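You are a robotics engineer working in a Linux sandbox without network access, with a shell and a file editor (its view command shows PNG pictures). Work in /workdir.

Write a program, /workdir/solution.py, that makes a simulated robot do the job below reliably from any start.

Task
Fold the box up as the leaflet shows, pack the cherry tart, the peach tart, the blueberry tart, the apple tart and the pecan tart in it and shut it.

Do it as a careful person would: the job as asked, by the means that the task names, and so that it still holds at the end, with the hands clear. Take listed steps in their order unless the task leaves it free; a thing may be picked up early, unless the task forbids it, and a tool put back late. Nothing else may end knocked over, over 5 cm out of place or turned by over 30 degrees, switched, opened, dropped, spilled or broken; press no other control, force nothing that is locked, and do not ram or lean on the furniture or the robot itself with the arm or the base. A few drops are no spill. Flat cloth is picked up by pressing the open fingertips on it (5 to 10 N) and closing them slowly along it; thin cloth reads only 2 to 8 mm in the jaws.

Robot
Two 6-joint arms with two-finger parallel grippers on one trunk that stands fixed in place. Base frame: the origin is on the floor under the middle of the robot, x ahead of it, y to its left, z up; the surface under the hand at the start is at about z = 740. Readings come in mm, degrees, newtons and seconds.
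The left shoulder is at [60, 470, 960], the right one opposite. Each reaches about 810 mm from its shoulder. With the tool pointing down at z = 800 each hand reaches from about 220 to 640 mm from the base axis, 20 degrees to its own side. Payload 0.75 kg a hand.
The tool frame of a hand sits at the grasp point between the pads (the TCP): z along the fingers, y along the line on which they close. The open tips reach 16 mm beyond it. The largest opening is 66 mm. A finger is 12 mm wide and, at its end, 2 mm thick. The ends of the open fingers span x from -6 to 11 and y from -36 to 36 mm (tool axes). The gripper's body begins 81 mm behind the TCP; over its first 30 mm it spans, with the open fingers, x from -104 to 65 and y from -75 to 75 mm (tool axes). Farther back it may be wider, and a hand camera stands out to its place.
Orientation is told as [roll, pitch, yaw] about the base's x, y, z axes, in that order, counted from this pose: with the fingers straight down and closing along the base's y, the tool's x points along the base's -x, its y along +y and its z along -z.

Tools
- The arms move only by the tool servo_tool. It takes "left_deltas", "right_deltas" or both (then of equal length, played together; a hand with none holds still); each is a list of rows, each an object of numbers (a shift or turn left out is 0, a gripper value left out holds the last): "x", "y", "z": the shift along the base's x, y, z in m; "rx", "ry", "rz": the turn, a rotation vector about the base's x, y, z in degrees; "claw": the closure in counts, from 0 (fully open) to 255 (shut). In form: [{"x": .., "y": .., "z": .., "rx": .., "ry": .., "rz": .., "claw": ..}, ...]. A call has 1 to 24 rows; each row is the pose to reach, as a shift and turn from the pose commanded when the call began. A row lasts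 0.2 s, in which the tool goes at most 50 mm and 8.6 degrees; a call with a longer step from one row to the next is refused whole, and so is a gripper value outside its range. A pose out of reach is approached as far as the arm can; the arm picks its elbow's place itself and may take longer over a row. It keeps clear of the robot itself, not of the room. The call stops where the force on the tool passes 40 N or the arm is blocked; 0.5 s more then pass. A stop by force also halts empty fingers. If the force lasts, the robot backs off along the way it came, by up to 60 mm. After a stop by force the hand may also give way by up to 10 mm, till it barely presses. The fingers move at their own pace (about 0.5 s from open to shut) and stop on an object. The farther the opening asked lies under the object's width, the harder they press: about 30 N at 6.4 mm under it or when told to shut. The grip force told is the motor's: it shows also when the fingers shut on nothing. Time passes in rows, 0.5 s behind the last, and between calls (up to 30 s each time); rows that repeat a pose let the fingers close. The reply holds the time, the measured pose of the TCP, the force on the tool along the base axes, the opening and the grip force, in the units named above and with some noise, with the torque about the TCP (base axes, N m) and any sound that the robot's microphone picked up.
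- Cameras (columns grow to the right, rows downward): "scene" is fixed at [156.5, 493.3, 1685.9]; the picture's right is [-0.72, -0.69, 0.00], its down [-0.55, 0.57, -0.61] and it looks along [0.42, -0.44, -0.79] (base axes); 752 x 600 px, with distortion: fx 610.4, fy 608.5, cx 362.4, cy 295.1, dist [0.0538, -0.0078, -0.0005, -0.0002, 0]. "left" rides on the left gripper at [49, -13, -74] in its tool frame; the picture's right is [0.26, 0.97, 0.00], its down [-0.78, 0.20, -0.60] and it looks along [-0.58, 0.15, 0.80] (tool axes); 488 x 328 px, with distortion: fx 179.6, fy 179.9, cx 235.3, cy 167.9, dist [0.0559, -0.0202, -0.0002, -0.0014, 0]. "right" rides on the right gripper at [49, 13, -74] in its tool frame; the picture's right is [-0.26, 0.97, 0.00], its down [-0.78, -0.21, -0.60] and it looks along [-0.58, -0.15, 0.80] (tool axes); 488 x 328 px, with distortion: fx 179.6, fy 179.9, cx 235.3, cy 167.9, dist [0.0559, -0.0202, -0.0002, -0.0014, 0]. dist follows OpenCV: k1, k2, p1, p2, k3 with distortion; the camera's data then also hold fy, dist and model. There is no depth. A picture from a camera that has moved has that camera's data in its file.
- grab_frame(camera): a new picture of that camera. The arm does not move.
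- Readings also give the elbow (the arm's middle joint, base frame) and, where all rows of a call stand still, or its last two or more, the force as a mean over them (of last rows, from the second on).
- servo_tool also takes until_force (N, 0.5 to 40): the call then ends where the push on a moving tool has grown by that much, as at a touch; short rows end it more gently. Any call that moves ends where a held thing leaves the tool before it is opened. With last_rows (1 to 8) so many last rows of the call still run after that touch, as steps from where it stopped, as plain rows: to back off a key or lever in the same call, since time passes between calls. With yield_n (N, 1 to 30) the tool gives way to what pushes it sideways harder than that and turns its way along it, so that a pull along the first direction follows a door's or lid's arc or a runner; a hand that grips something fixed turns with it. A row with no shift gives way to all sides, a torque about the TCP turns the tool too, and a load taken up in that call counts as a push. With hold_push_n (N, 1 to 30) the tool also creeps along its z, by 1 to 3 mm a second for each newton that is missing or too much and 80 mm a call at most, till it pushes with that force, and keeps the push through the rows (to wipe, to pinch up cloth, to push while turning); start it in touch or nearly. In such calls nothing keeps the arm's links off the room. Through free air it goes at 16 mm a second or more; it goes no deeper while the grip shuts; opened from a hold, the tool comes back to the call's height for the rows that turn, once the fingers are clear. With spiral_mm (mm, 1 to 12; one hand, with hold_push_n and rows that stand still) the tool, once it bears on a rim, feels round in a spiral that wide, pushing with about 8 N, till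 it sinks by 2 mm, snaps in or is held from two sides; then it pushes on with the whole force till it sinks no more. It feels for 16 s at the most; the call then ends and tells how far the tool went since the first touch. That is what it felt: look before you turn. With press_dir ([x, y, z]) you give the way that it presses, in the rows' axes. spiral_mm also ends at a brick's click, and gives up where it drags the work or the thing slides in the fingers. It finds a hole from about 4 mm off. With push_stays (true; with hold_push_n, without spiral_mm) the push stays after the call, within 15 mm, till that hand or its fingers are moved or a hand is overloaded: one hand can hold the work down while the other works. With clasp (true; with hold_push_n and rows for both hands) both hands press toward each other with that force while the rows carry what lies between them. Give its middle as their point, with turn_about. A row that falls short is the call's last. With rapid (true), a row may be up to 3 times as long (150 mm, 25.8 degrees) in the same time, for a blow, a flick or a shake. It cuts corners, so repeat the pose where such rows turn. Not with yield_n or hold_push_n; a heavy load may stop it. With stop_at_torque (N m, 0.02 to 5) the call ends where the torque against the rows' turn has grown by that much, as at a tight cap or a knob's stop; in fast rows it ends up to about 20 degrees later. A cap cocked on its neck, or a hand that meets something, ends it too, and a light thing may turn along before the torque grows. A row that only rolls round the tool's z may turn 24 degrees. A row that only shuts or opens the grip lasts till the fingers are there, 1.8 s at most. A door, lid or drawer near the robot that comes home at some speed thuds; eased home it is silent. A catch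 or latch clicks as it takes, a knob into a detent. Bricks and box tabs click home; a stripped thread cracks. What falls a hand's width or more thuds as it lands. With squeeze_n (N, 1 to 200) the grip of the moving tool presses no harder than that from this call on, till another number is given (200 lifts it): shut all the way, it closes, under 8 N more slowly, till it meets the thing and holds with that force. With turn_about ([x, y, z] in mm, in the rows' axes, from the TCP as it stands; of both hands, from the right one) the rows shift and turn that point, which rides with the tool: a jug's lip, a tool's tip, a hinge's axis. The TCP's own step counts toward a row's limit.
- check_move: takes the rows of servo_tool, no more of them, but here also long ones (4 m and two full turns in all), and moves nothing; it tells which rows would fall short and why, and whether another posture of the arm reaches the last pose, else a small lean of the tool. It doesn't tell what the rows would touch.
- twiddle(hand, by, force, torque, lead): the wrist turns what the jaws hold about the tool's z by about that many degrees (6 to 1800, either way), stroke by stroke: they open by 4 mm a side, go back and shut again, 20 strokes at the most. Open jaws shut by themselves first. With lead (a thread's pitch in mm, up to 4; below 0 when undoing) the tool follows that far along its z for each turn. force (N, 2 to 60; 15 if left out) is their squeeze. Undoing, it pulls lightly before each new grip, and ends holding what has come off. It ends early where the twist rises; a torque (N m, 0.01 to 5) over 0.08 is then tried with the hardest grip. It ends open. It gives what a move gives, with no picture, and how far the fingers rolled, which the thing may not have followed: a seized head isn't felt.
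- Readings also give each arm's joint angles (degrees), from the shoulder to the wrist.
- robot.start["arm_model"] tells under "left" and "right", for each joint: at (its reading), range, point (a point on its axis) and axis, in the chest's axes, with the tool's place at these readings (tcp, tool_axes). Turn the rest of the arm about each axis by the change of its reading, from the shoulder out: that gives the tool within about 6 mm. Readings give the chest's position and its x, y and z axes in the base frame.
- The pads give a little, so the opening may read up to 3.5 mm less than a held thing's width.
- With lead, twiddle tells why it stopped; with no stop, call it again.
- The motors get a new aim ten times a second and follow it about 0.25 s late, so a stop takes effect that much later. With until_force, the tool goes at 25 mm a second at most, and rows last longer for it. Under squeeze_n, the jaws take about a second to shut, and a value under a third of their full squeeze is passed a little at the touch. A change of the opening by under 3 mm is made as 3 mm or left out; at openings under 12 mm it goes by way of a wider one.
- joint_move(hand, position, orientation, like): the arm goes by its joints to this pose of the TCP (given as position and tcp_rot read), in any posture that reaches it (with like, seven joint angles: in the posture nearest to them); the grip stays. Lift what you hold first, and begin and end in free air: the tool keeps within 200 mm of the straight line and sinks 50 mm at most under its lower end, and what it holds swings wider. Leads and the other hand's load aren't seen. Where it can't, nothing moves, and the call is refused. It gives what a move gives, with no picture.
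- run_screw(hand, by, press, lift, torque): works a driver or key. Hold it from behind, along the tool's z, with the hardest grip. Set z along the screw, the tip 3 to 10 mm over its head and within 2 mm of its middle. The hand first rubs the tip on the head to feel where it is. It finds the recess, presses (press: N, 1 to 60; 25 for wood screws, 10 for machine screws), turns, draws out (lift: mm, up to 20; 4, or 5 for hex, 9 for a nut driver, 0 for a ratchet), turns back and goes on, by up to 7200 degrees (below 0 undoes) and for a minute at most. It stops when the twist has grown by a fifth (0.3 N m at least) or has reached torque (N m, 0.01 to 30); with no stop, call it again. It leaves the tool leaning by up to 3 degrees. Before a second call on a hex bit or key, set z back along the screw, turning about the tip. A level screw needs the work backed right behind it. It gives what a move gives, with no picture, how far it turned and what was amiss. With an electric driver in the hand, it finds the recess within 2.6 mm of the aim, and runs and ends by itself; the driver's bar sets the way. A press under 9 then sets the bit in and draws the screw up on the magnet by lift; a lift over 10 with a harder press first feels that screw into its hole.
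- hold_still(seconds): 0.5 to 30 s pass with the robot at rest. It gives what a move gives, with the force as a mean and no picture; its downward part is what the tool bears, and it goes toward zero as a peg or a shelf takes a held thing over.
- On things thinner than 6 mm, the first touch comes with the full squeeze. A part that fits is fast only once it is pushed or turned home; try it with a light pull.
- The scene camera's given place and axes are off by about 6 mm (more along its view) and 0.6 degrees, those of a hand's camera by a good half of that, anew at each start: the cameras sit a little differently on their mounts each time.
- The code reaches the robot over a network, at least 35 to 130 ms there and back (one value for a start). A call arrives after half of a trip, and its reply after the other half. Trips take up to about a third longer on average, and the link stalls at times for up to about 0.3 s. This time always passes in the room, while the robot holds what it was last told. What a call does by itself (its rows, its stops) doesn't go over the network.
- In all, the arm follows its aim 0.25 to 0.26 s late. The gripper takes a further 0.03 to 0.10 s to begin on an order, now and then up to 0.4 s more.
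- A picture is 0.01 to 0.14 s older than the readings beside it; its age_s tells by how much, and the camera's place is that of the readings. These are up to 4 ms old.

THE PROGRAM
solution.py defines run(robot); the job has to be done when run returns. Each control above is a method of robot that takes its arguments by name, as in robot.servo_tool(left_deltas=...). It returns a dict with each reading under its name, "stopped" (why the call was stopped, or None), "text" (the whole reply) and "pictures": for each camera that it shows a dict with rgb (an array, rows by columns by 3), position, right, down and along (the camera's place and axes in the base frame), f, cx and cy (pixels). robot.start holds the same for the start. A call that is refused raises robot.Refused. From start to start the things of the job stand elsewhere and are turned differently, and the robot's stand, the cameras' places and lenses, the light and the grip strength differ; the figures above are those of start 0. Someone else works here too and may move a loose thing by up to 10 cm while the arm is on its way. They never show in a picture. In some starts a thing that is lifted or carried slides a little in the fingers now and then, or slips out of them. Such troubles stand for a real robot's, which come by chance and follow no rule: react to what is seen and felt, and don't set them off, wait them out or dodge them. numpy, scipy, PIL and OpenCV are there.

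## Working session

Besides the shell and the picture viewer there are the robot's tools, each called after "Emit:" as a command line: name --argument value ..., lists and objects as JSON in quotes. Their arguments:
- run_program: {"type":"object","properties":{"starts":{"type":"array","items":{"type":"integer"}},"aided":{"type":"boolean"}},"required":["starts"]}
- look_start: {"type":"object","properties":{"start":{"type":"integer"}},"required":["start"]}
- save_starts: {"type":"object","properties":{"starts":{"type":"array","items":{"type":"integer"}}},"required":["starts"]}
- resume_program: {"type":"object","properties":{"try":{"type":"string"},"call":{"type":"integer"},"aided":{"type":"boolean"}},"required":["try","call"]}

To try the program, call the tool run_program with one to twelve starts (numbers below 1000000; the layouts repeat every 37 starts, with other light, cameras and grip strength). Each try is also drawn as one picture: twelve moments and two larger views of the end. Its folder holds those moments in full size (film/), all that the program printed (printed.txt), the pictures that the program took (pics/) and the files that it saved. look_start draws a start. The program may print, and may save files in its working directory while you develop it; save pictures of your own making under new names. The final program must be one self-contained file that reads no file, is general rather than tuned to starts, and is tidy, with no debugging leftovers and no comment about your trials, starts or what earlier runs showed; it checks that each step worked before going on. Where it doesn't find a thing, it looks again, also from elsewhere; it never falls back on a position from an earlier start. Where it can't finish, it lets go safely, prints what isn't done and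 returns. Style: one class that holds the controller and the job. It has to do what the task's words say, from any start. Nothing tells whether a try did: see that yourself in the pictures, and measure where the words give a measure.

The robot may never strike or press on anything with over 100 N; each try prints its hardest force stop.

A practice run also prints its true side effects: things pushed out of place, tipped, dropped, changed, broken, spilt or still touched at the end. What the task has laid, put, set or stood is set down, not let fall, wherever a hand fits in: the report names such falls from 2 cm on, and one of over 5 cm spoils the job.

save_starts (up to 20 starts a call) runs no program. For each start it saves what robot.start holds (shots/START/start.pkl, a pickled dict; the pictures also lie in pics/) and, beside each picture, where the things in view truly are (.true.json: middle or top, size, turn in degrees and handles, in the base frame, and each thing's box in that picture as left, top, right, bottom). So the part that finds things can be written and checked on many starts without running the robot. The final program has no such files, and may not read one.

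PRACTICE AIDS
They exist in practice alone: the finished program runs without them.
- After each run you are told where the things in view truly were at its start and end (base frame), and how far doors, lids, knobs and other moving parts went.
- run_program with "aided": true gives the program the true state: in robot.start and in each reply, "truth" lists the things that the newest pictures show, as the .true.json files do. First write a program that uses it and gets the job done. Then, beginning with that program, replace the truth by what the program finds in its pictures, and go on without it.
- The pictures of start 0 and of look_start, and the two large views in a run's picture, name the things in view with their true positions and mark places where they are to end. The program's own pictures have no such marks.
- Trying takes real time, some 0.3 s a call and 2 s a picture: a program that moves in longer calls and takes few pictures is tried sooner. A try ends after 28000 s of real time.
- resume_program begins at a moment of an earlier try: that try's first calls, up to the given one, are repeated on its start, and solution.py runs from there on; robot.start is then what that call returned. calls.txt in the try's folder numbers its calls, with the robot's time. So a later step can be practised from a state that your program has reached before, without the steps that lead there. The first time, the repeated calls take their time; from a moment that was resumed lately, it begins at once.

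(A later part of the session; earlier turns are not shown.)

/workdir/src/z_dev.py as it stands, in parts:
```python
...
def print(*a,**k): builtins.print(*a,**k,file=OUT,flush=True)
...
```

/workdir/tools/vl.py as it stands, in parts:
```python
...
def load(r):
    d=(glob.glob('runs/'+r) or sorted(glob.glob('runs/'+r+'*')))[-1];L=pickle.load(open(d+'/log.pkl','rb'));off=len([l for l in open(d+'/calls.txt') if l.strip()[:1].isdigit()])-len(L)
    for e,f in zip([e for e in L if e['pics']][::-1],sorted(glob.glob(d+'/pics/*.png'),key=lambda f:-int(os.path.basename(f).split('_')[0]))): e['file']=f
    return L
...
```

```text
truly, parts that move: box lid turns from 90 (shut) to 0 (open) degrees: 0 at the start, -3.8 to 93.7 on the way, 93.7 at the end; box right lid wing turns from 90 (shut) to 0 (open) degrees: 0 at the start, 0 to 160.2 on the way, 95.3 at the end; box back wall turns from 90 (shut) to 0 (open) degrees: -0 at the start, -0.3 to 90.5 on the way, 87.5 at the end; box lid flap turns from 90 (shut) to 0 (open) degrees: 0 at the start, -4.3 to 116.3 on the way, 86 at the end; box left lid wing turns from 90 (shut) to 0 (open) degrees: 0 at the start, -0.3 to 154.7 on the way, 92.4 at the end; box right back ear turns from 90 (shut) to 0 (open) degrees: 0 at the start, -49.6 to 150.7 on the way, 89.4 at the end; box right side turns from 90 (shut) to 0 (open) degrees: 0 at the start, 0 to 152 on the way, 89.6 at the end; box left back ear turns from 90 (shut) to 0 (open) degrees: 0 at the start, -44.1 to 150 on the way, 89.4 at the end

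start 411128: the program ran to its end; ended at 1204 s after 648 calls; force stops 0; side effects: none; picture: runs/080_start411128/film.png
truly, at the start (base frame, mm): box middle [476.0, 32.0, 741.0], turned -177.0 degrees; cherry tart middle [409.0, -465.0, 760.0], turned 151.0 degrees; box inside top [476.0, 31.0, 743.0], turned -177.0 degrees; peach tart middle [361.0, -541.0, 760.0], turned -169.0 degrees; blueberry tart middle [321.0, -622.0, 760.0], turned -129.0 degrees; apple tart middle [395.0, 391.0, 760.0], turned -108.0 degrees; pecan tart middle [328.0, 324.0, 760.0], turned -68.0 degrees; box right lid wing middle [381.0, -212.0, 741.0], turned to 0.0 degrees (shut 90.0, open 0.0); box lid flap middle [492.0, -314.0, 741.0], turned to 0.0 degrees (shut 90.0, open 0.0); box right side middle [361.0, 27.0, 741.0], turned to 0.0 degrees (shut 90.0, open 0.0); cooling board middle [364.0, -543.0, 745.0], turned 151.0 degrees; box lid middle [487.0, -204.0, 741.0], turned to 0.0 degrees (shut 90.0, open 0.0); box right back ear middle [366.0, -93.0, 741.0], turned to 0.0 degrees (shut 90.0, open 0.0); box right front ear middle [355.0, 150.0, 741.0], turned to -0.0 degrees (shut 90.0, open 0.0); box back wall middle [481.0, -88.0, 741.0], turned to -0.0 degrees (shut 90.0, open 0.0); box front wall middle [471.0, 153.0, 741.0], turned to -0.0 degrees (shut 90.0, open 0.0)
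truly, at the end (base frame, mm): box inside top [399.0, 22.0, 743.0], turned -179.0 degrees; cooling board middle [362.0, 357.0, 745.0], turned 132.0 degrees; box wall top middle [398.0, 117.0, 790.0], turned to 85.8 degrees (shut 90.0, open 0.0); box front wall middle [398.0, 120.0, 766.0], turned to 89.4 degrees (shut 90.0, open 0.0); box inner wall middle [398.0, 113.0, 766.0], turned to 93.3 degrees (shut 90.0, open 0.0); box lid flap middle [398.0, 109.0, 766.0], turned to 85.9 degrees (shut 90.0, open 0.0); cooling board middle [364.0, -543.0, 745.0], turned 151.0 degrees; box back wall middle [400.0, -74.0, 766.0], turned to 87.5 degrees (shut 90.0, open 0.0); box lid middle [399.0, 16.0, 787.0], turned to 93.8 degrees (shut 90.0, open 0.0); box right side middle [307.0, 23.0, 766.0], turned to 89.7 degrees (shut 90.0, open 0.0); box right lid wing middle [313.0, 18.0, 769.0], turned to 94.3 degrees (shut 90.0, open 0.0); box left side middle [490.0, 24.0, 766.0], turned to 90.1 degrees (shut 90.0, open 0.0)
truly, parts that move: box right lid wing turns from 90 (shut) to 0 (open) degrees: 0 at the start, -0.1 to 160.7 on the way, 94.3 at the end; box lid flap turns from 90 (shut) to 0 (open) degrees: 0 at the start, -9.2 to 118.9 on the way, 85.9 at the end; box right side turns from 90 (shut) to 0 (open) degrees: 0 at the start, 0 to 146.1 on the way, 89.7 at the end; box lid turns from 90 (shut) to 0 (open) degrees: 0 at the start, -3.6 to 93.8 on the way, 93.8 at the end; box right back ear turns from 90 (shut) to 0 (open) degrees: 0 at the start, -27.8 to 147.7 on the way, 89.4 at the end; box right front ear turns from 90 (shut) to 0 (open) degrees: -0 at the start, -28 to 146 on the way, 89.6 at the end; box back wall turns from 90 (shut) to 0 (open) degrees: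 -0 at the start, -0.2 to 90.5 on the way, 87.5 at the end; box front wall turns from 90 (shut) to 0 (open) degrees: -0 at the start, -2 to 90.6 on the way, 89.4 at the end

start 555022: the program ran to its end; ended at 1145 s after 666 calls; force stops 0; side effects: none; picture: runs/080_start555022/film.png
truly, at the start (base frame, mm): box middle [361.0, 40.0, 741.0], turned -162.0 degrees; cherry tart middle [360.0, -645.0, 760.0], turned 20.0 degrees; box inside top [362.0, 39.0, 743.0], turned -162.0 degrees; peach tart middle [334.0, -558.0, 760.0], turned 60.0 degrees; blueberry tart middle [300.0, -475.0, 760.0], turned 100.0 degrees; apple tart middle [409.0, 318.0, 760.0], turned -154.0 degrees; pecan tart middle [315.0, 320.0, 760.0], turned -114.0 degrees; box lid flap middle [467.0, -290.0, 741.0], turned to 0.0 degrees (shut 90.0, open 0.0); box right lid wing middle [334.0, -220.0, 741.0], turned to 0.0 degrees (shut 90.0, open 0.0); box lid middle [433.0, -185.0, 741.0], turned to 0.0 degrees (shut 90.0, open 0.0); box right side middle [251.0, 5.0, 741.0], turned to 0.0 degrees (shut 90.0, open 0.0); box right back ear middle [288.0, -109.0, 741.0], turned to 0.0 degrees (shut 90.0, open 0.0); cooling board middle [331.0, -559.0, 745.0], turned 20.0 degrees; box back wall middle [398.0, -75.0, 741.0], turned to -0.0 degrees (shut 90.0, open 0.0); box right front ear middle [214.0, 122.0, 741.0], turned to -0.0 degrees (shut 90.0, open 0.0); box front wall middle [325.0, 155.0, 741.0], turned to -0.0 degrees (shut 90.0, open 0.0)
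truly, at the end (base frame, mm): box inside top [400.0, 21.0, 743.0], turned -180.0 degrees; cooling board middle [362.0, 319.0, 745.0], turned 86.0 degrees; box wall top middle [399.0, 116.0, 790.0], turned to 84.0 degrees (shut 90.0, open 0.0); box front wall middle [399.0, 119.0, 766.0], turned to 89.4 degrees (shut 90.0, open 0.0); box inner wall middle [399.0, 112.0, 767.0], turned to 95.1 degrees (shut 90.0, open 0.0); box lid flap middle [400.0, 108.0, 769.0], turned to 86.7 degrees (shut 90.0, open 0.0); box back wall middle [400.0, -75.0, 766.0], turned to 87.4 degrees (shut 90.0, open 0.0); cooling board middle [331.0, -559.0, 745.0], turned 20.0 degrees; box lid middle [400.0, 15.0, 789.0], turned to 92.9 degrees (shut 90.0, open 0.0); box right lid wing middle [315.0, 18.0, 770.0], turned to 96.5 degrees (shut 90.0, open 0.0); box right side middle [308.0, 22.0, 766.0], turned to 89.4 degrees (shut 90.0, open 0.0); box left side middle [492.0, 23.0, 766.0], turned to 89.9 degrees (shut 90.0, open 0.0)
truly, parts that move: box lid flap turns from 90 (shut) to 0 (open) degrees: 0 at the start, -11.6 to 113.9 on the way, 86.7 at the end; box right lid wing turns from 90 (shut) to 0 (open) degrees: 0 at the start, 0 to 162.2 on the way, 96.5 at the end; box lid turns from 90 (shut) to 0 (open) degrees: 0 at the start, -0.3 to 92.9 on the way, 92.9 at the end; box right side turns from 90 (shut) to 0 (open) degrees: 0 at the start, 0 to 149.6 on the way, 89.4 at the end; box right back ear turns from 90 (shut) to 0 (open) degrees: 0 at the start, -40.7 to 149.6 on the way, 89.4 at the end; box back wall turns from 90 (shut) to 0 (open) degrees: -0 at the start, -0.4 to 90.5 on the way, 87.4 at the end; box right front ear turns from 90 (shut) to 0 (open) degrees: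 -0 at the start, -41.6 to 147.8 on the way, 89.6 at the end; box front wall turns from 90 (shut) to 0 (open) degrees: -0 at the start, -2.6 to 90.6 on the way, 89.4 at the end

start 666136: the program ran to its end; ended at 1127 s after 688 calls; force stops 0; side effects: none; picture: runs/080_start666136/film.png
truly, at the start (base frame, mm): box middle [412.0, 113.0, 741.0], turned 144.0 degrees; cherry tart middle [633.0, -361.0, 760.0], turned 131.0 degrees; box inside top [411.0, 112.0, 743.0], turned 144.0 degrees; peach tart middle [562.0, -416.0, 760.0], turned 171.0 degrees; blueberry tart middle [497.0, -478.0, 760.0], turned -149.0 degrees; apple tart middle [451.0, 450.0, 760.0], turned 64.0 degrees; pecan tart middle [527.0, 505.0, 760.0], turned 104.0 degrees; box left lid wing middle [357.0, -143.0, 741.0], turned to 0.0 degrees (shut 90.0, open 0.0); box lid middle [273.0, -78.0, 741.0], turned to 0.0 degrees (shut 90.0, open 0.0); box left back ear middle [435.0, -52.0, 741.0], turned to 0.0 degrees (shut 90.0, open 0.0); box back wall middle [341.0, 16.0, 741.0], turned to -0.0 degrees (shut 90.0, open 0.0); box lid flap middle [208.0, -168.0, 741.0], turned to 0.0 degrees (shut 90.0, open 0.0); box right side middle [318.0, 181.0, 741.0], turned to 0.0 degrees (shut 90.0, open 0.0); box right lid wing middle [185.0, -19.0, 741.0], turned to 0.0 degrees (shut 90.0, open 0.0); box right back ear middle [248.0, 84.0, 741.0], turned to 0.0 degrees (shut 90.0, open 0.0); box right front ear middle [390.0, 280.0, 741.0], turned to -0.0 degrees (shut 90.0, open 0.0)
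truly, at the end (base frame, mm): box inside top [407.0, 16.0, 743.0], turned 180.0 degrees; box wall top middle [408.0, 111.0, 790.0], turned to 84.9 degrees (shut 90.0, open 0.0); cooling board middle [489.0, 477.0, 745.0], turned -56.0 degrees; box front wall middle [408.0, 115.0, 766.0], turned to 89.4 degrees (shut 90.0, open 0.0); cooling board middle [564.0, -419.0, 745.0], turned 131.0 degrees; box inner wall middle [408.0, 107.0, 766.0], turned to 94.3 degrees (shut 90.0, open 0.0); box lid flap middle [408.0, 103.0, 767.0], turned to 86.2 degrees (shut 90.0, open 0.0); box back wall middle [407.0, -80.0, 766.0], turned to 87.4 degrees (shut 90.0, open 0.0); box lid middle [407.0, 11.0, 788.0], turned to 93.5 degrees (shut 90.0, open 0.0); box right side middle [316.0, 18.0, 766.0], turned to 89.3 degrees (shut 90.0, open 0.0); box right lid wing middle [322.0, 14.0, 769.0], turned to 94.0 degrees (shut 90.0, open 0.0); box left side middle [499.0, 17.0, 766.0], turned to 90.1 degrees (shut 90.0, open 0.0)
truly, parts that move: box left lid wing turns from 90 (shut) to 0 (open) degrees: 0 at the start, 0 to 154.6 on the way, 89.1 at the end; box lid turns from 90 (shut) to 0 (open) degrees: 0 at the start, -2.7 to 93.5 on the way, 93.5 at the end; box left back ear turns from 90 (shut) to 0 (open) degrees: 0 at the start, -65.5 to 150.8 on the way, 89.4 at the end; box back wall turns from 90 (shut) to 0 (open) degrees: -0 at the start, -0 to 90.5 on the way, 87.4 at the end; box lid flap turns from 90 (shut) to 0 (open) degrees: 0 at the start, -3.5 to 111.5 on the way, 86.2 at the end; box right side turns from 90 (shut) to 0 (open) degrees: 0 at the start, 0 to 147.8 on the way, 89.3 at the end; box right lid wing turns from 90 (shut) to 0 (open) degrees: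 0 at the start, 0 to 158.5 on the way, 94 at the end; box right back ear turns from 90 (shut) to 0 (open) degrees: 0 at the start, -32.9 to 149 on the way, 89.4 at the end

start 777285: the program ran to its end; ended at 1118 s after 682 calls; force stops 0; side effects: none; picture: runs/080_start777285/film.png
truly, at the start (base frame, mm): box middle [389.0, 61.0, 741.0], turned -174.0 degrees; cherry tart middle [336.0, -574.0, 760.0], turned -61.0 degrees; box inside top [389.0, 59.0, 743.0], turned -174.0 degrees; peach tart middle [417.0, -535.0, 760.0], turned -21.0 degrees; blueberry tart middle [494.0, -488.0, 760.0], turned 19.0 degrees; apple tart middle [534.0, 333.0, 760.0], turned 38.0 degrees; pecan tart middle [626.0, 350.0, 760.0], turned 78.0 degrees; box right lid wing middle [311.0, -189.0, 741.0], turned to 0.0 degrees (shut 90.0, open 0.0); box right side middle [274.0, 48.0, 741.0], turned to 0.0 degrees (shut 90.0, open 0.0); box lid flap middle [428.0, -284.0, 741.0], turned to 0.0 degrees (shut 90.0, open 0.0); box front wall middle [375.0, 181.0, 741.0], turned to -0.0 degrees (shut 90.0, open 0.0); box lid middle [416.0, -174.0, 741.0], turned to 0.0 degrees (shut 90.0, open 0.0); box right front ear middle [260.0, 170.0, 741.0], turned to -0.0 degrees (shut 90.0, open 0.0); box wall top middle [372.0, 208.0, 741.0], turned to -0.0 degrees (shut 90.0, open 0.0); box back wall middle [403.0, -59.0, 741.0], turned to -0.0 degrees (shut 90.0, open 0.0); box left side middle [504.0, 74.0, 741.0], turned to 0.0 degrees (shut 90.0, open 0.0)
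truly, at the end (base frame, mm): box middle [415.0, 16.0, 741.0], turned 179.0 degrees; cherry tart middle [414.0, 17.0, 753.0], turned -10.0 degrees; box inside top [415.0, 14.0, 743.0], turned 179.0 degrees; peach tart middle [451.0, -34.0, 753.0], turned 78.0 degrees; blueberry tart middle [374.0, -32.0, 753.0], turned 110.0 degrees; apple tart middle [452.0, 71.0, 753.0], turned -35.0 degrees; pecan tart middle [626.0, 350.0, 760.0], turned 78.0 degrees; box lid flap middle [412.0, -277.0, 884.0], turned to 55.1 degrees (shut 90.0, open 0.0); box right lid wing middle [327.0, -191.0, 834.0], turned to 95.3 degrees (shut 90.0, open 0.0); box lid middle [412.0, -199.0, 816.0], turned to -1.5 degrees (shut 90.0, open 0.0); box left lid wing middle [499.0, -192.0, 834.0], turned to 91.2 degrees (shut 90.0, open 0.0); box wall top middle [415.0, 110.0, 790.0], turned to 85.1 degrees (shut 90.0, open 0.0); cooling board middle [580.0, 342.0, 745.0], turned -82.0 degrees; box front wall middle [416.0, 113.0, 766.0], turned to 89.4 degrees (shut 90.0, open 0.0); box inner wall middle [415.0, 106.0, 766.0], turned to 94.0 degrees (shut 90.0, open 0.0); cooling board middle [416.0, -532.0, 745.0], turned -61.0 degrees
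truly, parts that move: box right lid wing turns from 90 (shut) to 0 (open) degrees: 0 at the start, -0.1 to 159.5 on the way, 95.3 at the end; box right side turns from 90 (shut) to 0 (open) degrees: 0 at the start, 0 to 149.4 on the way, 89.9 at the end; box lid flap turns from 90 (shut) to 0 (open) degrees: 0 at the start, -6 to 99.2 on the way, 55.1 at the end; box front wall turns from 90 (shut) to 0 (open) degrees: -0 at the start, -2.5 to 90.5 on the way, 89.4 at the end; box lid turns from 90 (shut) to 0 (open) degrees: 0 at the start, -5.2 to 13.3 on the way, -1.5 at the end; box right front ear turns from 90 (shut) to 0 (open) degrees: -0 at the start, -40.3 to 146.6 on the way, 89.6 at the end; box wall top turns from 90 (shut) to 0 (open) degrees: -0 at the start, -0 to 97.5 on the way, 85.1 at the end; box back wall turns from 90 (shut) to 0 (open) degrees: -0 at the start, -0.2 to 87.1 on the way, 33.2 at the end
Trying to pack the pecan tart: it cannot be found.
Trying to pack the pecan tart: it cannot be found.
Trying to pack the pecan tart: it cannot be found.
Trying to pack the pecan tart: it cannot be found.
Not done: pack the pecan tart, shut the box

start 906529: the program ran to its end; ended at 1110 s after 639 calls; force stops 0; side effects: none; picture: runs/080_start906529/film.png
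truly, at the start (base frame, mm): box middle [393.0, 125.0, 741.0], turned 176.0 degrees; cherry tart middle [396.0, -375.0, 760.0], turned -158.0 degrees; box inside top [393.0, 123.0, 743.0], turned 176.0 degrees; peach tart middle [425.0, -460.0, 760.0], turned -118.0 degrees; blueberry tart middle [462.0, -542.0, 760.0], turned -78.0 degrees; apple tart middle [537.0, 389.0, 760.0], turned -2.0 degrees; pecan tart middle [619.0, 342.0, 760.0], turned 38.0 degrees; box lid flap middle [368.0, -221.0, 741.0], turned to 0.0 degrees (shut 90.0, open 0.0); box front wall middle [402.0, 245.0, 741.0], turned to -0.0 degrees (shut 90.0, open 0.0); box right side middle [278.0, 134.0, 741.0], turned to 0.0 degrees (shut 90.0, open 0.0); box wall top middle [404.0, 273.0, 741.0], turned to -0.0 degrees (shut 90.0, open 0.0); box left side middle [509.0, 116.0, 741.0], turned to 0.0 degrees (shut 90.0, open 0.0); box right front ear middle [287.0, 256.0, 741.0], turned to -0.0 degrees (shut 90.0, open 0.0); box left lid wing middle [481.0, -122.0, 741.0], turned to 0.0 degrees (shut 90.0, open 0.0); box inner wall middle [406.0, 300.0, 741.0], turned to 0.0 degrees (shut 90.0, open 0.0); box back wall middle [384.0, 5.0, 741.0], turned to -0.0 degrees (shut 90.0, open 0.0)
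truly, at the end (base frame, mm): box inside top [398.0, 22.0, 743.0], turned -180.0 degrees; cooling board middle [428.0, -459.0, 745.0], turned -158.0 degrees; box wall top middle [398.0, 117.0, 790.0], turned to 87.8 degrees (shut 90.0, open 0.0); box front wall middle [398.0, 120.0, 766.0], turned to 89.4 degrees (shut 90.0, open 0.0); box inner wall middle [398.0, 113.0, 766.0], turned to 91.3 degrees (shut 90.0, open 0.0); cooling board middle [578.0, 366.0, 745.0], turned -122.0 degrees; box lid flap middle [398.0, 108.0, 764.0], turned to 85.5 degrees (shut 90.0, open 0.0); box back wall middle [399.0, -74.0, 766.0], turned to 87.5 degrees (shut 90.0, open 0.0); box lid middle [398.0, 16.0, 787.0], turned to 94.2 degrees (shut 90.0, open 0.0); box right side middle [307.0, 23.0, 766.0], turned to 89.5 degrees (shut 90.0, open 0.0); box right lid wing middle [313.0, 18.0, 768.0], turned to 95.2 degrees (shut 90.0, open 0.0); box left side middle [490.0, 24.0, 766.0], turned to 89.9 degrees (shut 90.0, open 0.0); box left lid wing middle [485.0, 19.0, 768.0], turned to 91.0 degrees (shut 90.0, open 0.0)
truly, parts that move: box lid flap turns from 90 (shut) to 0 (open) degrees: 0 at the start, -6.7 to 117.4 on the way, 85.5 at the end; box front wall turns from 90 (shut) to 0 (open) degrees: -0 at the start, -1.4 to 90.5 on the way, 89.4 at the end; box right side turns from 90 (shut) to 0 (open) degrees: 0 at the start, 0 to 147.4 on the way, 89.5 at the end; box wall top turns from 90 (shut) to 0 (open) degrees: -0 at the start, -0 to 97.6 on the way, 87.8 at the end; box left side turns from 90 (shut) to 0 (open) degrees: 0 at the start, 0 to 156 on the way, 89.9 at the end; box right front ear turns from 90 (shut) to 0 (open) degrees: -0 at the start, -32.5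 to 148.5 on the way, 89.6 at the end; box left lid wing turns from 90 (shut) to 0 (open) degrees: 0 at the start, 0 to 159.9 on the way, 91 at the end; box inner wall turns from 90 (shut) to 0 (open) degrees: 0 at the start, 0 to 105.5 on the way, 91.3 at the end
```

```bash
cd /workdir && cmp solution.py old/final_v1.py && echo unchanged; ls runs/080_start777285/pics/*.png | xargs -n1 basename | sort -n | (head -12; echo ...; tail -40) | tr '\n' ' '; echo; cat runs/080_start777285/printed.txt; ls runs/080_start777285/pics/*.png | xargs -n1 basename | sort -n | tail -40 | tr '\n' ' '; cat runs/080_start777285/pics/009_left.json; ls tools; ls v | head -50
```

```text
unchanged
000_left.png 000_right.png 000_scene.png 009_left.png 010_right.png 017_left.png 018_right.png 020_scene.png 027_left.png 028_right.png 034_left.png 035_right.png ... 
Trying to pack the pecan tart: it cannot be found.
Trying to pack the pecan tart: it cannot be found.
Trying to pack the pecan tart: it cannot be found.
Trying to pack the pecan tart: it cannot be found.
Not done: pack the pecan tart, shut the box
604_scene.png 609_left.png 612_left.png 613_scene.png 614_left.png 620_left.png 621_right.png 627_left.png 628_right.png 629_scene.png 635_right.png 636_scene.png 638_left.png 639_scene.png 640_left.png 646_left.png 647_right.png 653_left.png 654_right.png 655_scene.png 661_right.png 662_scene.png 664_left.png 665_scene.png 666_left.png 672_left.png 673_right.png 679_left.png 680_right.png 681_scene.png 687_right.png 688_scene.png 691_left.png 692_scene.png 693_left.png 699_left.png 700_right.png 706_left.png 707_right.png 708_scene.png {"position": [250.1, 439.8, 1127.6], "right": [-0.2518, 0.9675, -0.0213], "down": [0.7213, 0.2023, 0.6623], "along": [0.6452, 0.1515, -0.7489], "f": 179.6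, "cx": 235.3, "cy": 167.9, "fy": 179.9, "dist": [0.0559, -0.0202, -0.0002, -0.0014, 0], "model": "radial", "age_s": 0.034}all.sh
cam.py
dr.sh
dry.py
er.py
ev.py
final.sh
gb.py
idfit.py
idfit2.py
idfit3.py
lay.py
lg.py
mk.sh
mont.py
o.sh
pv.py
rm.sh
rs.py
scan.py
sub.py
tb.py
tb2.py
tk.py
top.py
tx.py
vl.py
a.png
b.png
cal16.pkl
cal4.pkl
cal8.pkl
leaf.pkl
m0.png
m1.png
m2.png
tb.pkl
```

View /workdir/runs/080_start777285/film.png

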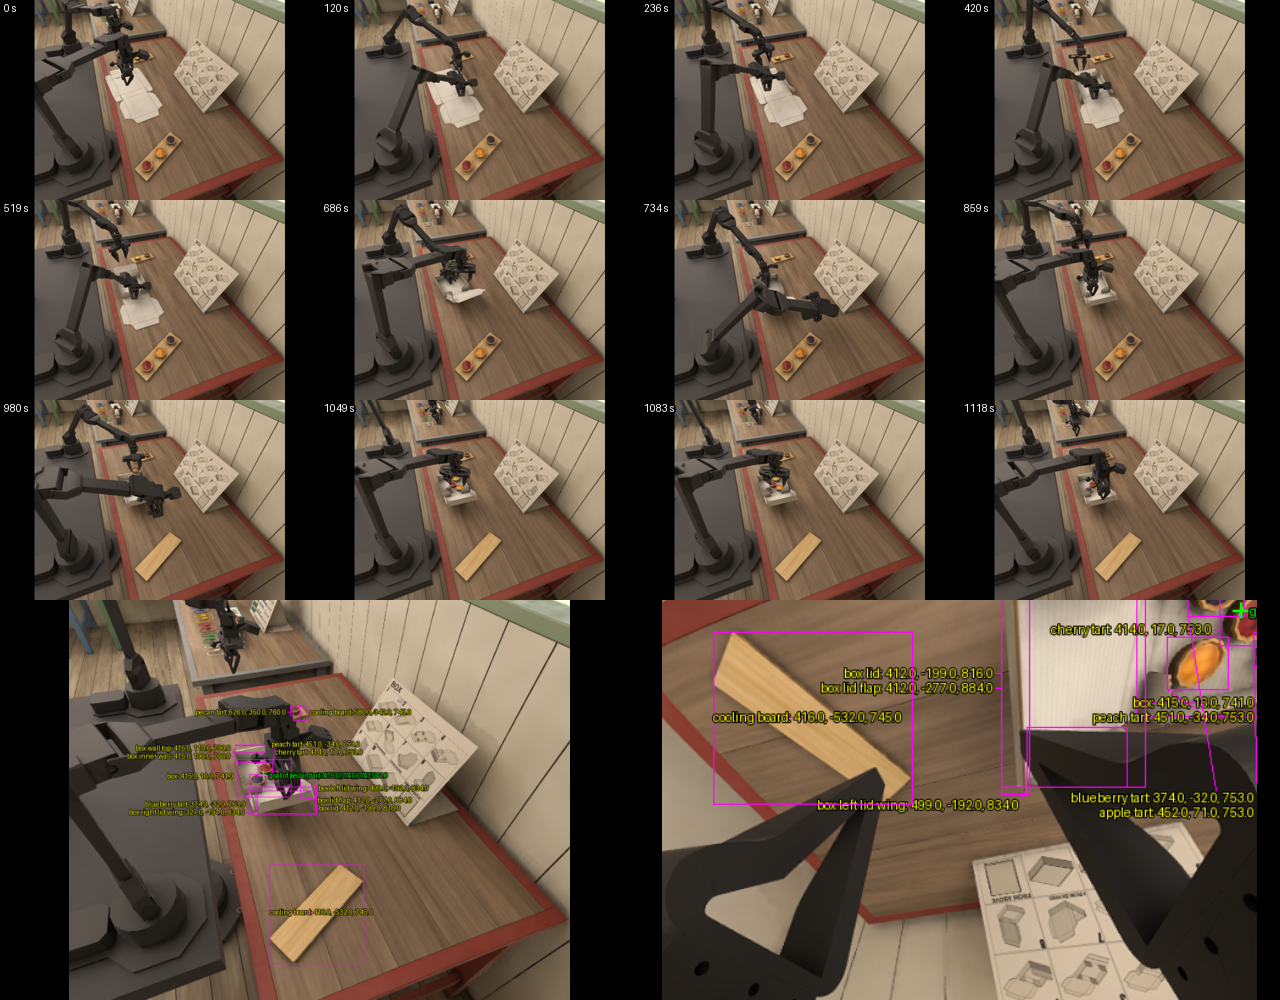

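```bash
cd /workdir && cat > /tmp/m3.py <<'E'
import sys, cv2, numpy as np
d=sys.argv[1]; ims=[]
for n in sys.argv[2:]:
    im=cv2.imread(f'{d}/pics/{n}.png')
    if 'scene' in n: im=cv2.resize(im[60:224,230:474],(488,328),interpolation=cv2.INTER_CUBIC)
    cv2.putText(im,n,(5,22),0,0.7,(0,255,255),2); ims.append(im)
while len(ims)%3: ims.append(np.zeros_like(ims[0]))
cv2.imwrite('v/a.png',np.vstack([np.hstack(ims[i:i+3]) for i in range(0,len(ims),3)]))
E
ls runs/080_start777285/pics/*.png | xargs -n1 basename | sort -n | tail -52 | head -14 | tr '\n' ' '; python3 /tmp/m3.py runs/080_start777285 009_left 017_left 020_scene 620_left 627_left 629_scene; cat tools/vl.py | head -60; cat tools/tb2.py | head -60; cat src/z_dev.py
```

```text
559_right.png 566_right.png 567_scene.png 572_right.png 576_right.png 578_right.png 585_right.png 586_scene.png 591_right.png 595_left.png 597_left.png 603_left.png 604_scene.png 609_left.png "offline vision bench"
import sys,glob,pickle,time,os;sys.path.insert(0,'tools')
from mont import mont
for f in sorted(glob.glob('src/a_*.py')): exec(open(f).read())
_z=open('src/z_dev.py').read();exec(_z[_z.index('NAMES='):_z.index('class Logged')]);exec(_z[_z.index('def true_frame'):_z.index('def plain')])
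np.set_printoptions(precision=2,suppress=True,linewidth=200)
def load(r):
    d=(glob.glob('runs/'+r) or sorted(glob.glob('runs/'+r+'*')))[-1];L=pickle.load(open(d+'/log.pkl','rb'));off=len([l for l in open(d+'/calls.txt') if l.strip()[:1].isdigit()])-len(L)
    for e,f in zip([e for e in L if e['pics']][::-1],sorted(glob.glob(d+'/pics/*.png'),key=lambda f:-int(os.path.basename(f).split('_')[0]))): e['file']=f
    return L
def qof(r,h): return inverse(h,vec(*r[h+'_position']),Rotation.from_euler('xyz',r[h+'_tcp_rot'],degrees=True).as_matrix()@DOWN,np.delete(vec(*r[h+'_joint angles']),2))
def shot_of(e):
    (k,c),=e['pics'].items();c=c if 'rgb' in c else {**c,'rgb':cv2.imread(e['file'])[:,:,::-1]};s=picture(k,c,{h:qof(e['r'],h) for h in HANDS});s.e=e;return s
def nominal(n):
    s=pickle.load(open(f'shots/{n}/start.pkl','rb')) if isinstance(n,int) else n;B={p:0. for p in PANELS}
    for k,c in s['pictures'].items():
        M=Rotation.from_matrix(np.array([c['right'],c['down'],c['along']]).T).as_matrix()
        if k=='scene': B['axes',k]=M;B['mount',k]=vec(*c['position'],0,0,0)
        else: B['axes',k]=forward(k,qof(s,k))[1].T@M;B['mount',k]=vec(48.7,-12.8*SIDE[k],-74,0,0,0);B['bias',k]=np.zeros(6)
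    return B
def draw(shot,B,tag='',sc=1,reach=2.5):
    im=shot.rgb[:,:,::-1].astype(np.uint8);im=(im*np.where(shot.clear,1,.6)[...,None]+np.where(shot.clear[...,None],0,(50,0,0))).astype(np.uint8)
    m=match(shot,B,reach);r=misses(m,B,placed(B));uv=project(shot,B,in_base(B['box'],edge_ends(placed(B),m.chosen)[0]));o=np.zeros(2)
    if shot.camera=='scene':
        c=project(shot,B,in_base(B['box'],vec(0,80,30)));o=np.clip(c-(244,164),0,(752-488,600-328)).astype(int);im=im[o[1]:o[1]+328,o[0]:o[0]+488]
    im=cv2.resize(im,None,fx=sc,fy=sc,interpolation=cv2.INTER_CUBIC)
    for p,f,x in zip(uv,m.found,r): cv2.circle(im,tuple((((p-o+.5)*sc-.5)*16).astype(int)),int(12*max(1,sc/1.5)),(0,200,0) if f and abs(x)<1 else (0,200,255) if f else (0,0,255),-1,cv2.LINE_AA,4)
    if shot.camera!='scene': im=cv2.rotate(im,cv2.ROTATE_180)
    cv2.putText(im,str(tag),(5,20),0,.6,(0,0,255),2);return im
def show(ims,c=3,s=1): cv2.imwrite('v/a.png',mont(ims,c,s))
def truths(L,A=None):
    "true frame and angles at every picture, carried forward"
    A={p:0. for p in PANELS} if A is None else dict(A);out={};f=None
    for i,e in enumerate(L):
        if e['pics']:
            A.update(true_angles(e['truth']));f=true_frame(e['truth']) or f
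            if f: out[i+1]={**A,'box':vec(*f)}
    return out
exec(open('tools/vl.py').read())
S=pickle.load(open('v/tb.pkl','rb'))
def sh(s):
    c=s['c'];return SimpleNamespace(camera=s['h'],q=s['q'],rgb=cv2.imread(s['file'])[:,:,::-1].astype(np.float32),lens=np.array([[c['f'],0,c['cx']],[0,c['fy'],c['cy']],[0,0,1]]),distortion=vec(*c['dist']))

import builtins,pickle,traceback
np.set_printoptions(precision=1,suppress=True,linewidth=200)
OUT=open('out.txt','w')
def print(*a,**k): builtins.print(*a,**k,file=OUT,flush=True)
NAMES={'front':'front wall','top':'wall top','inner':'inner wall','back':'back wall','lid':'lid','flap':'lid flap'}
for s_,n_ in ((-1,'left'),(1,'right')):
    for k_,m_ in (('side','side'),('front ear','front ear'),('back ear','back ear'),('wing','lid wing')): NAMES[k_,s_]=n_+' '+m_
SHORT={k:(k if isinstance(k,str) else {'side':'S','front ear':'FE','back ear':'BE','wing':'W'}[k[0]]+'-+'[k[1]>0]) for k in NAMES}
class Logged:
    def __init__(s,r): s.r=r;s.start=r.start;s.Refused=r.Refused;s.log=[];s.job=None;s.truth={};s.marks=[]
    def __getattr__(s,name):
        f=getattr(s.r,name)
        def call(**k):
            r=f(**k);j=s.job
            if name=='grab_frame': s.truth.update({t['name']:t for t in r.get('truth') or []})
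            s.log.append(dict(kind='pic' if name=='grab_frame' else name,r={a:v for a,v in (j.state if name=='grab_frame' else r).items() if a not in('pictures','truth')},
                pics={c:{a:v for a,v in p.items() if a!='rgb'} for c,p in r.get('pictures',{}).items()} if name=='grab_frame' else {},truth=r.get('truth') if name=='grab_frame' else None,
                arms={h:dict(vars(a)) for h,a in j.arms.items()},belief=j.belief(),where=where()))
            for l in r.get('text','').split('\n'):
                if 'heard' in l or 'out of reach' in l: print(f'   !{len(s.log)}',where(),l[:110])
            if r.get('stopped'): print(f'   !{len(s.log)}',where(),r['stopped'][:70])
            return r
        return call
def where():
    f=[f for f in traceback.extract_stack() if f.name not in('call','where','send','play','move','attempt','swing','travel','take_over','follow','shoot','glance','look','wait','<listcomp>','<genexpr>','approach','press','expect')][-1];return f'{f.name}:{f.lineno}'
def true_frame(truth):
    T={t['name'][4:]:t for t in truth or []};A=[];B=[]
    if '' in T: A.append((0,0));B.append(T['']['centre'][:2])
    for n,p in {'left side':(-91.5,0),'right side':(91.5,0),'front wall':(0,-96.5),'back wall':(0,96.5)}.items():
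        if n in T: A.append(p);B.append(T[n]['pivot'][:2])
    if len(A)<2: return (*B[0],T['']['yaw']) if '' in T else None
    A=np.array(A,float);B=np.array(B);a=A-A.mean(0);c=B-B.mean(0)
    yaw=heading(((a*c).sum(),(a[:,0]*c[:,1]-a[:,1]*c[:,0]).sum()));return (*(B.mean(0)-about_z(yaw)[:2,:2]@A.mean(0)),yaw)
def true_angles(truth):
    T={t['name'][4:]:t for t in truth or []};A={k:T[n]['now'] for k,n in NAMES.items() if n in T};f=true_frame(truth)
    if 'flap' in A and 'back' in A and 'lid' not in A and f:
        d=(vec(*T['lid flap']['pivot'])-vec(f[0],f[1],TABLE))@about_z(f[2])-on_panel('back',A,0,145);A['lid']=wrap(heading(d[1:])-A['back'])
    return A
def plain(o):
    if isinstance(o,np.ndarray): return ('A',o.tolist())
    if isinstance(o,SimpleNamespace): return ('N',plain(vars(o)))
    if isinstance(o,dict): return {k:plain(v) for k,v in o.items() if k not in('pictures','truth','robot')}
    if isinstance(o,(tuple,list)): return ('T',[plain(v) for v in o])
    return o.item() if isinstance(o,np.generic) else o
def unplain(o):
    if isinstance(o,dict): return {k:unplain(v) for k,v in o.items()}
    if isinstance(o,tuple): return np.array(o[1]) if o[0]=='A' else SimpleNamespace(**unplain(o[1])) if o[0]=='N' else tuple(unplain(v) for v in o[1])
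    return o
_track=track;SHARES=[]
def track(*a):
    r=_track(*a);SHARES.append('%.2f'%r[1]);return r
class Dev(BoxJob):
    def glance(s,hand,*panels,**k):
        s.robot.truth={};SHARES.clear();old=s.box;ok=super().glance(hand,*panels,**k);s.robot.log[-2]['panels']=panels;T=list(s.robot.truth.values());f=true_frame(T);A=true_angles(T)
        d=lambda b:'(%.0f %.0f %.0f)'%(*s.to_box(vec(*b[:2],0))[:2],wrap(b[2]-s.box[2]))
        tl=[t['tilt'] for t in T if t['name']=='box' and t['tilt']]
        print(f'[{len(s.robot.log)-1} {hand[0]} {where().split(":")[0]}]','/'.join(SHARES),'' if ok else 'FAIL','was'+d(old),*(['true'+d(f)] if f else []),*(['tilt',*tl] if tl else []),
              *[f'{SHORT[p]}={s.angles[p]:.0f}'+(f'/{A[p]:.0f}' if p in A else '') for p in NAMES if p in panels or (p in A and p!='top' and abs(A[p]-s.angles[p])>7)]);return ok
    def show(s,h,tip=TIP,tag=''):
        print(f'#{len(s.robot.log)} {h[0]} {tag} goal',s.aimed(h,tip),'err',s.place(h,tip)-s.aimed(h,tip),'F',np.round(vec(*s.state[h+'_force'])@s.axes).astype(int),'op',s.state[h+'_opening'])
    def probe(s,tag=''):
        s.robot.truth={};s.shoot(s.front);s.shoot('scene');T=list(s.robot.truth.values());f=true_frame(T);A=true_angles(T)
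        print(f'<{len(s.robot.log)-1}>',tag,*([np.r_[s.to_box(vec(*f[:2],0))[:2],wrap(f[2]-s.box[2])]] if f else []),*[f'{SHORT[p]}={A[p]:.0f}' for p in getattr(s,'watch',NAMES) if p in A],'err',s.place(s.front)-s.aimed(s.front),'F',s.push(s.front).round(),'op',s.state[s.front+'_opening'],s.state[s.front+'_grasp_force'])
    def count_in(s,hand,name):
        s.robot.truth={};ok=super().count_in(hand,name);t=s.robot.truth.get(name+' tart');print('   in box',ok and s.packed[name],t and s.to_box(vec(*t['centre'])));return ok
    def take_over(s,hand):
        if not STATE or s.robot.log: super().take_over(hand)
    def survey(s):
        super().survey();print('box',s.box,'bias',*[a.bias for a in s.arms.values()],'tarts',{k[:3]:v[:2].round().astype(int).tolist() for k,v in s.tarts.items()})
    def achieve(s,name,step,panels):
        s.stage=getattr(s,'stage',-1)+1
        if s.stage<FIRST: return True
        if s.stage>LAST: raise KeyboardInterrupt
        s.robot.marks.append((s.stage,len(s.robot.log),plain(vars(s))));print(f'== {s.stage} {name} call {len(s.robot.log)} t {s.state["time_s"]:.0f} box',s.box.round(),'lane',s.lane)
        return super().achieve(name,step,panels)
    def expect(s,c,complaint):
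        if not c: print('   EXPECT',where())
        super().expect(c,complaint)
FIRST,LAST,STATE=0,99,None
STATES=[]
def run(robot):
    global FIRST,LAST,STATE
    if STATES: FIRST,LAST,STATE=min(STATES,key=lambda s:np.abs(vec(*unplain(s[2])['state']['left_joint angles'],*unplain(s[2])['state']['right_joint angles'],unplain(s[2])['state']['time_s'])-vec(*robot.start['left_joint angles'],*robot.start['right_joint angles'],robot.start['time_s'])).sum())
    r=Logged(robot);j=Dev(r);r.job=j
    if STATE: vars(j).update(unplain(STATE));j.stage=-1;j.set_frame(*j.box)
    try: globals().get('experiment',Dev.run)(j)
    except KeyboardInterrupt: pass
    except Exception as e: print('EXC',repr(e),*[f'\n  {f.name}: {f.line[:130]}' for f in traceback.extract_tb(e.__traceback__)][-4:])
    print('time',j.state['time_s'],'calls',len(r.log));pickle.dump(r.log,open('log.pkl','wb'));pickle.dump(r.marks,open('marks.pkl','wb'))
```

View /workdir/v/a.png

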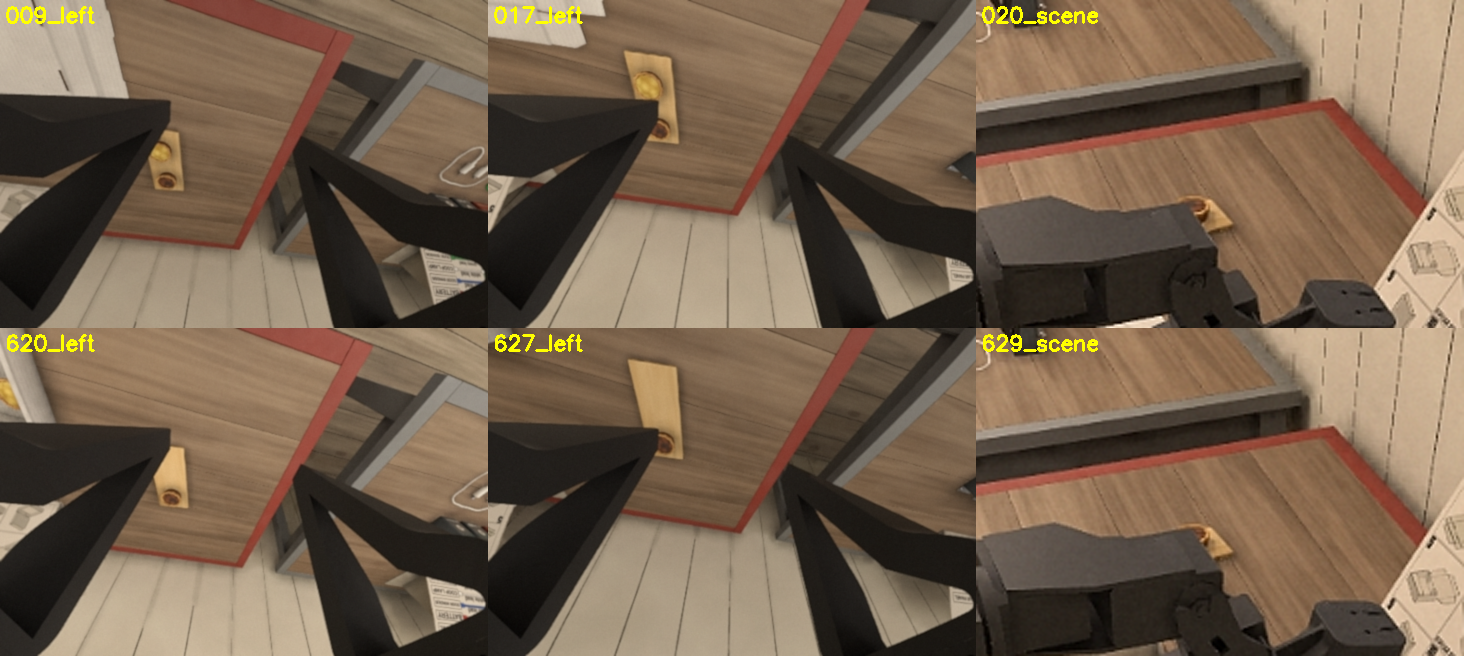

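```bash
cd /workdir && cat tools/lay.py; cat tools/dry.py; cat tools/all.sh; python3 - <<'E'
import pickle,numpy as np
L=pickle.load(open('v/leaf.pkl','rb')); print(type(L)); 
k=list(L)[:2] if isinstance(L,dict) else range(2)
for i in k: print(i,np.round(L[i]))
E
ls shots | tr '\n' ' '
```

```text
import json,glob,numpy as np
def layouts():
    out={}
    for n in range(37):
        T={}
        for f in glob.glob(f'/workdir/shots/{n}/pics/*.true.json'):
            for t in json.load(open(f))['things']: T[t['name']]=t
        out[n]=T
    return out
if __name__=='__main__':
    for n,T in layouts().items():
        b=T.get('box');f=lambda k:'%4d,%4d'%tuple(T[k+' tart']['centre'][:2]) if k+' tart' in T else '    ?    '
        print(n,'box %d %d %d'%(*b['centre'][:2],b['yaw']%360),'|',*[f(k) for k in('cherry','peach','blueberry')],'|',f('apple'),f('pecan'))
"dry run of the job on an ideal robot: reach, row limits, clearances.  dry.py [d=dx,dy,dyaw] starts"
import sys,pickle,os,glob,traceback,numpy as np
sys.path.insert(0,'/workdir/tools');from lay import layouts
src=''.join(open(f).read() for f in sorted(glob.glob('/workdir/src/[a-y]_*.py'))).replace("hand cannot reach its place')","hand cannot reach its place', asked.round())")
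exec(compile(src,'solution.py','exec'));LEAF=pickle.load(open('/workdir/v/leaf.pkl','rb'));LAY=layouts()
from scipy.spatial import cKDTree
kw=dict(a.split('=') for a in sys.argv[1:] if '=' in a);OFF=vec(*map(float,kw.get('d','0,0,0').split(',')))
def boxpts(lo,hi,d=14):
    ax=[np.linspace(a,b,max(2,int((b-a)/d)+2)) for a,b in zip(lo,hi)];P=np.stack(np.meshgrid(*ax),-1).reshape(-1,3)
    return P[((P==lo)|(P==hi)).any(1)]
BODY={h:np.vstack([boxpts((-32,-75,-115),(32,75,-78)),boxpts((-25,-25,-200),(25,25,-115)),boxpts((-112,-25,-125),(-60,25,-80)),boxpts((-60,-15,-140),(-25,15,-110)),boxpts((38,-12-13*SIDE[h],-95),(65,12-13*SIDE[h],-72))]) for h in HANDS}
FING=vec(*[(x,y,16-75*t) for t in np.linspace(0,1,10) for x in (-2-16*t,3,8+20*t) for y in (0,2+26*t)])
def handpts(h,op): return np.vstack([BODY[h],FING+(0,op/2,0),(FING+(0,op/2,0))*(1,-1,1)])
LIM=dict(z=5,m=1,w=8,b=3,g=20,l=12,t=12,c=4,x=int(kw.get('x',9)))
class Mock:
    Refused=ValueError
    def __init__(s,n):
        s.start=start=pickle.load(open(f'/workdir/shots/{n}/start.pkl','rb'));s.q={h:np.delete(vec(*start[h+'_joint angles']),2) for h in HANDS};s.c={h:forward(h,s.q[h]-slack(h,s.q[h])[0]) for h in HANDS};s.op={h:66 for h in HANDS};s.t=0;s.n=0;s.found={}
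        C=LEAF[n];s.leaf=(C[0],np.array([unit(C[1]-C[0]),unit(C[3]-C[0]),np.cross(unit(C[1]-C[0]),unit(C[3]-C[0]))]).T)
        s.tarts={k[:-5]:vec(*t['centre']) for k,t in LAY[n].items() if k.endswith('tart')}
        if n==36: s.tarts.update(cherry=vec(330,-560,760),peach=vec(370,-480,760))
    def rep(s):
        r=dict(stopped=None,text='',time_s=round(s.t,1),pictures={})
        for h in HANDS:
            q=s.q[h];p,R=forward(h,q)
            r.update({h+'_joint angles':list(np.insert(q,2,0)),h+'_position':list(p),h+'_tcp_rot':list(Rotation.from_matrix(R@DOWN).as_euler('xyz',degrees=True)),h+'_force':[0,0,0],h+'_opening':s.op[h],h+'_grasp_force':0})
        return r
    def chk(s,hands):
        W={};m=lambda k,v:s.worst.__setitem__(k,min(s.worst.get(k,999),round(v)));j=s.job
        for h in HANDS:
            qa=inverse(h,*s.c[h],s.q[h]);sag,f=slack(h,qa);q=np.clip(s.q[h],qa+sag-f,qa+sag+f);s.q[h]=q
            p,R,P,_=chain(h,q);loc=handpts(h,s.op[h]);w=loc@R.T+p;W[h]=np.vstack([w,np.linspace(P[2],P[3],20)])
            if h not in hands: continue
            body=loc[:,2]<-50
            m('z'+h[0],w[body,2].min()-740);m('m'+h[0],min((qa-JOINT_MIN).min(),(JOINT_MAX-qa).min()));m('w'+h[0],abs(qa[4]));m('beam'+h[0],np.maximum(w[:,0]-165,w[:,2]-875).min())
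            l=(w-s.leaf[0])@s.leaf[1];m('leaf'+h[0],(np.linalg.norm(l-np.clip(l,0,(421,302,0)),axis=1)).min())
            if any(f.name=='swing' for f in traceback.extract_stack()) and j.box[0]:
                pb=j.to_box(w);PL=placed(j.angles);m('x'+h[0],min(((pb-PL[1][o])@PL[0][o]@pl[:,:3].T-pl[:,3]).max(1).min() for o,pl,_ in SOLIDS))
            for t in j.tarts.values():
                d=w-t;m('tart'+h[0],np.hypot(np.maximum(np.hypot(*d[:,:2].T)-25,0),np.maximum(d[:,2]-10,0)).min())
        if np.linalg.norm(W['left'][0]-W['right'][0])<500: m('gap',cKDTree(W['left']).query(W['right'])[0].min())
    def done(s):
        fr=[f for f in traceback.extract_stack() if f.filename=='solution.py' and f.name not in('call','send','play','move','swing','travel','<genexpr>','<listcomp>','take_over','run','attempt','follow','steps','approach','press','hold','achieve')]
        for k,v in s.worst.items():
            if v<LIM[k[0]] and not(k[0]=='z' and fr[-1].name=='let_up'):
                key=f'{fr[-1].name}:{k}';s.found[key]=min(s.found.get(key,999),v)
        return s.rep()
    def joint_move(s,hand,position,orientation,like=None):
        s.n+=1;s.worst={};s.c[hand]=(vec(*position),Rotation.from_euler('xyz',orientation,degrees=True).as_matrix()@DOWN);s.q[hand]=np.delete(vec(*like),2);s.chk([hand]);s.t+=1;return s.done()
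    def servo_tool(s,left_deltas=None,right_deltas=None,**kw):
        s.n+=1;s.worst={};c0=dict(s.c);D={h:d for h,d in (('left',left_deltas),('right',right_deltas)) if d};N=len(list(D.values())[0])
        for i in range(N):
            for h,d in D.items():
                g=lambda *k:vec(*[d[i].get(x,0) for x in k]);new=(c0[h][0]+1000*g('x','y','z'),turn(g('rx','ry','rz'))@c0[h][1])
                if np.linalg.norm(new[0]-s.c[h][0])>50 or np.linalg.norm(rotvec(new[1]@s.c[h][1].T))>8.6: print(s.n,'ROW TOO LONG',h,i)
                s.c[h]=new;s.op[h]=66*(1-d[i]['claw']/255)
            if (N-1-i)%2==0: s.chk(D)
            s.t+=.2
        s.t+=.6;return s.done()
    def hold_still(s,seconds): s.n+=1;s.t+=seconds;return s.rep()
def calibrate(shots,nominal,central):
    b=LAY[N]['box'];return {**nominal,'box':vec(*b['centre'][:2],b['yaw'])},0
def sight_tarts(shot,belief,middle,reach): return [(1,k,t) for k,t in M.tarts.items() if np.abs(t-middle).max()<reach]
def measure_tart(shot,belief,name,middle): return 1,middle,middle
def camera_pose(shot,belief): return vec(0,0,2000),None
class Dry(BoxJob):
    def shoot(s,camera): s.robot.pics=getattr(s.robot,'pics',0)+1;return SimpleNamespace(camera=camera)
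    def glance(s,hand,*panels,**k): s.shoot(hand);s.shoot(hand);return True
    def holds_tart(s,hand): return s.arms[hand].opening==0
    def count_in(s,hand,name): s.packed[name]=s.aimed(hand,HELD)[:2];return True
    def choose_lane(s,*a): super().choose_lane(*a);s.sites=getattr(s,'sites',[])+[int(s.lane)]
    def shift(s,x,y,k): super().shift(*vec(x,y,k)+OFF)
    def achieve(s,name,step,panels):
        try: step();return True
        except RuntimeError as e:
            fr=[f for f in traceback.extract_tb(e.__traceback__) if f.name not in('run','move','play','command','<dictcomp>','send','swing','steps','attempt','travel','follow')][-1]
            s.robot.found[f'EXC {fr.name}:{src.split(chr(10))[fr.lineno-1].strip()[:70]}']=e.args[-1];return False
import builtins
for N in [int(a) for a in sys.argv[1:] if '=' not in a] or range(37):
    M=Mock(N);j=Dry(M);M.job=j;print=lambda *a:None;j.run();print=builtins.print
    print(N,j.sites,*([M.n,M.pics,round(M.t)] if 'v' in kw else []),' '.join(f'{k}={v}' for k,v in M.found.items()),flush=True)
#!/bin/bash
cd /workdir; (python3 tools/dry.py "$@" $(seq 0 2 36) > /tmp/d0 & python3 tools/dry.py "$@" $(seq 1 2 36) > /tmp/d1; wait); sort -n /tmp/d0 /tmp/d1 | grep -v '\] $' | cut -c1-220
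<class 'dict'>
0 [[ 622.  224.  740.]
 [ 604. -197.  740.]
 [ 756. -203. 1001.]
 [ 774.  218. 1001.]]
1 [[ 620.  208.  740.]
 [ 762. -188.  740.]
 [ 905. -137. 1001.]
 [ 763.  260. 1001.]]
0 1 10 11 12 13 14 15 16 17 18 19 2 20 21 22 23 24 25 26 27 28 29 3 30 31 32 33 34 35 36 4 5 6 7 8 848 9 
```

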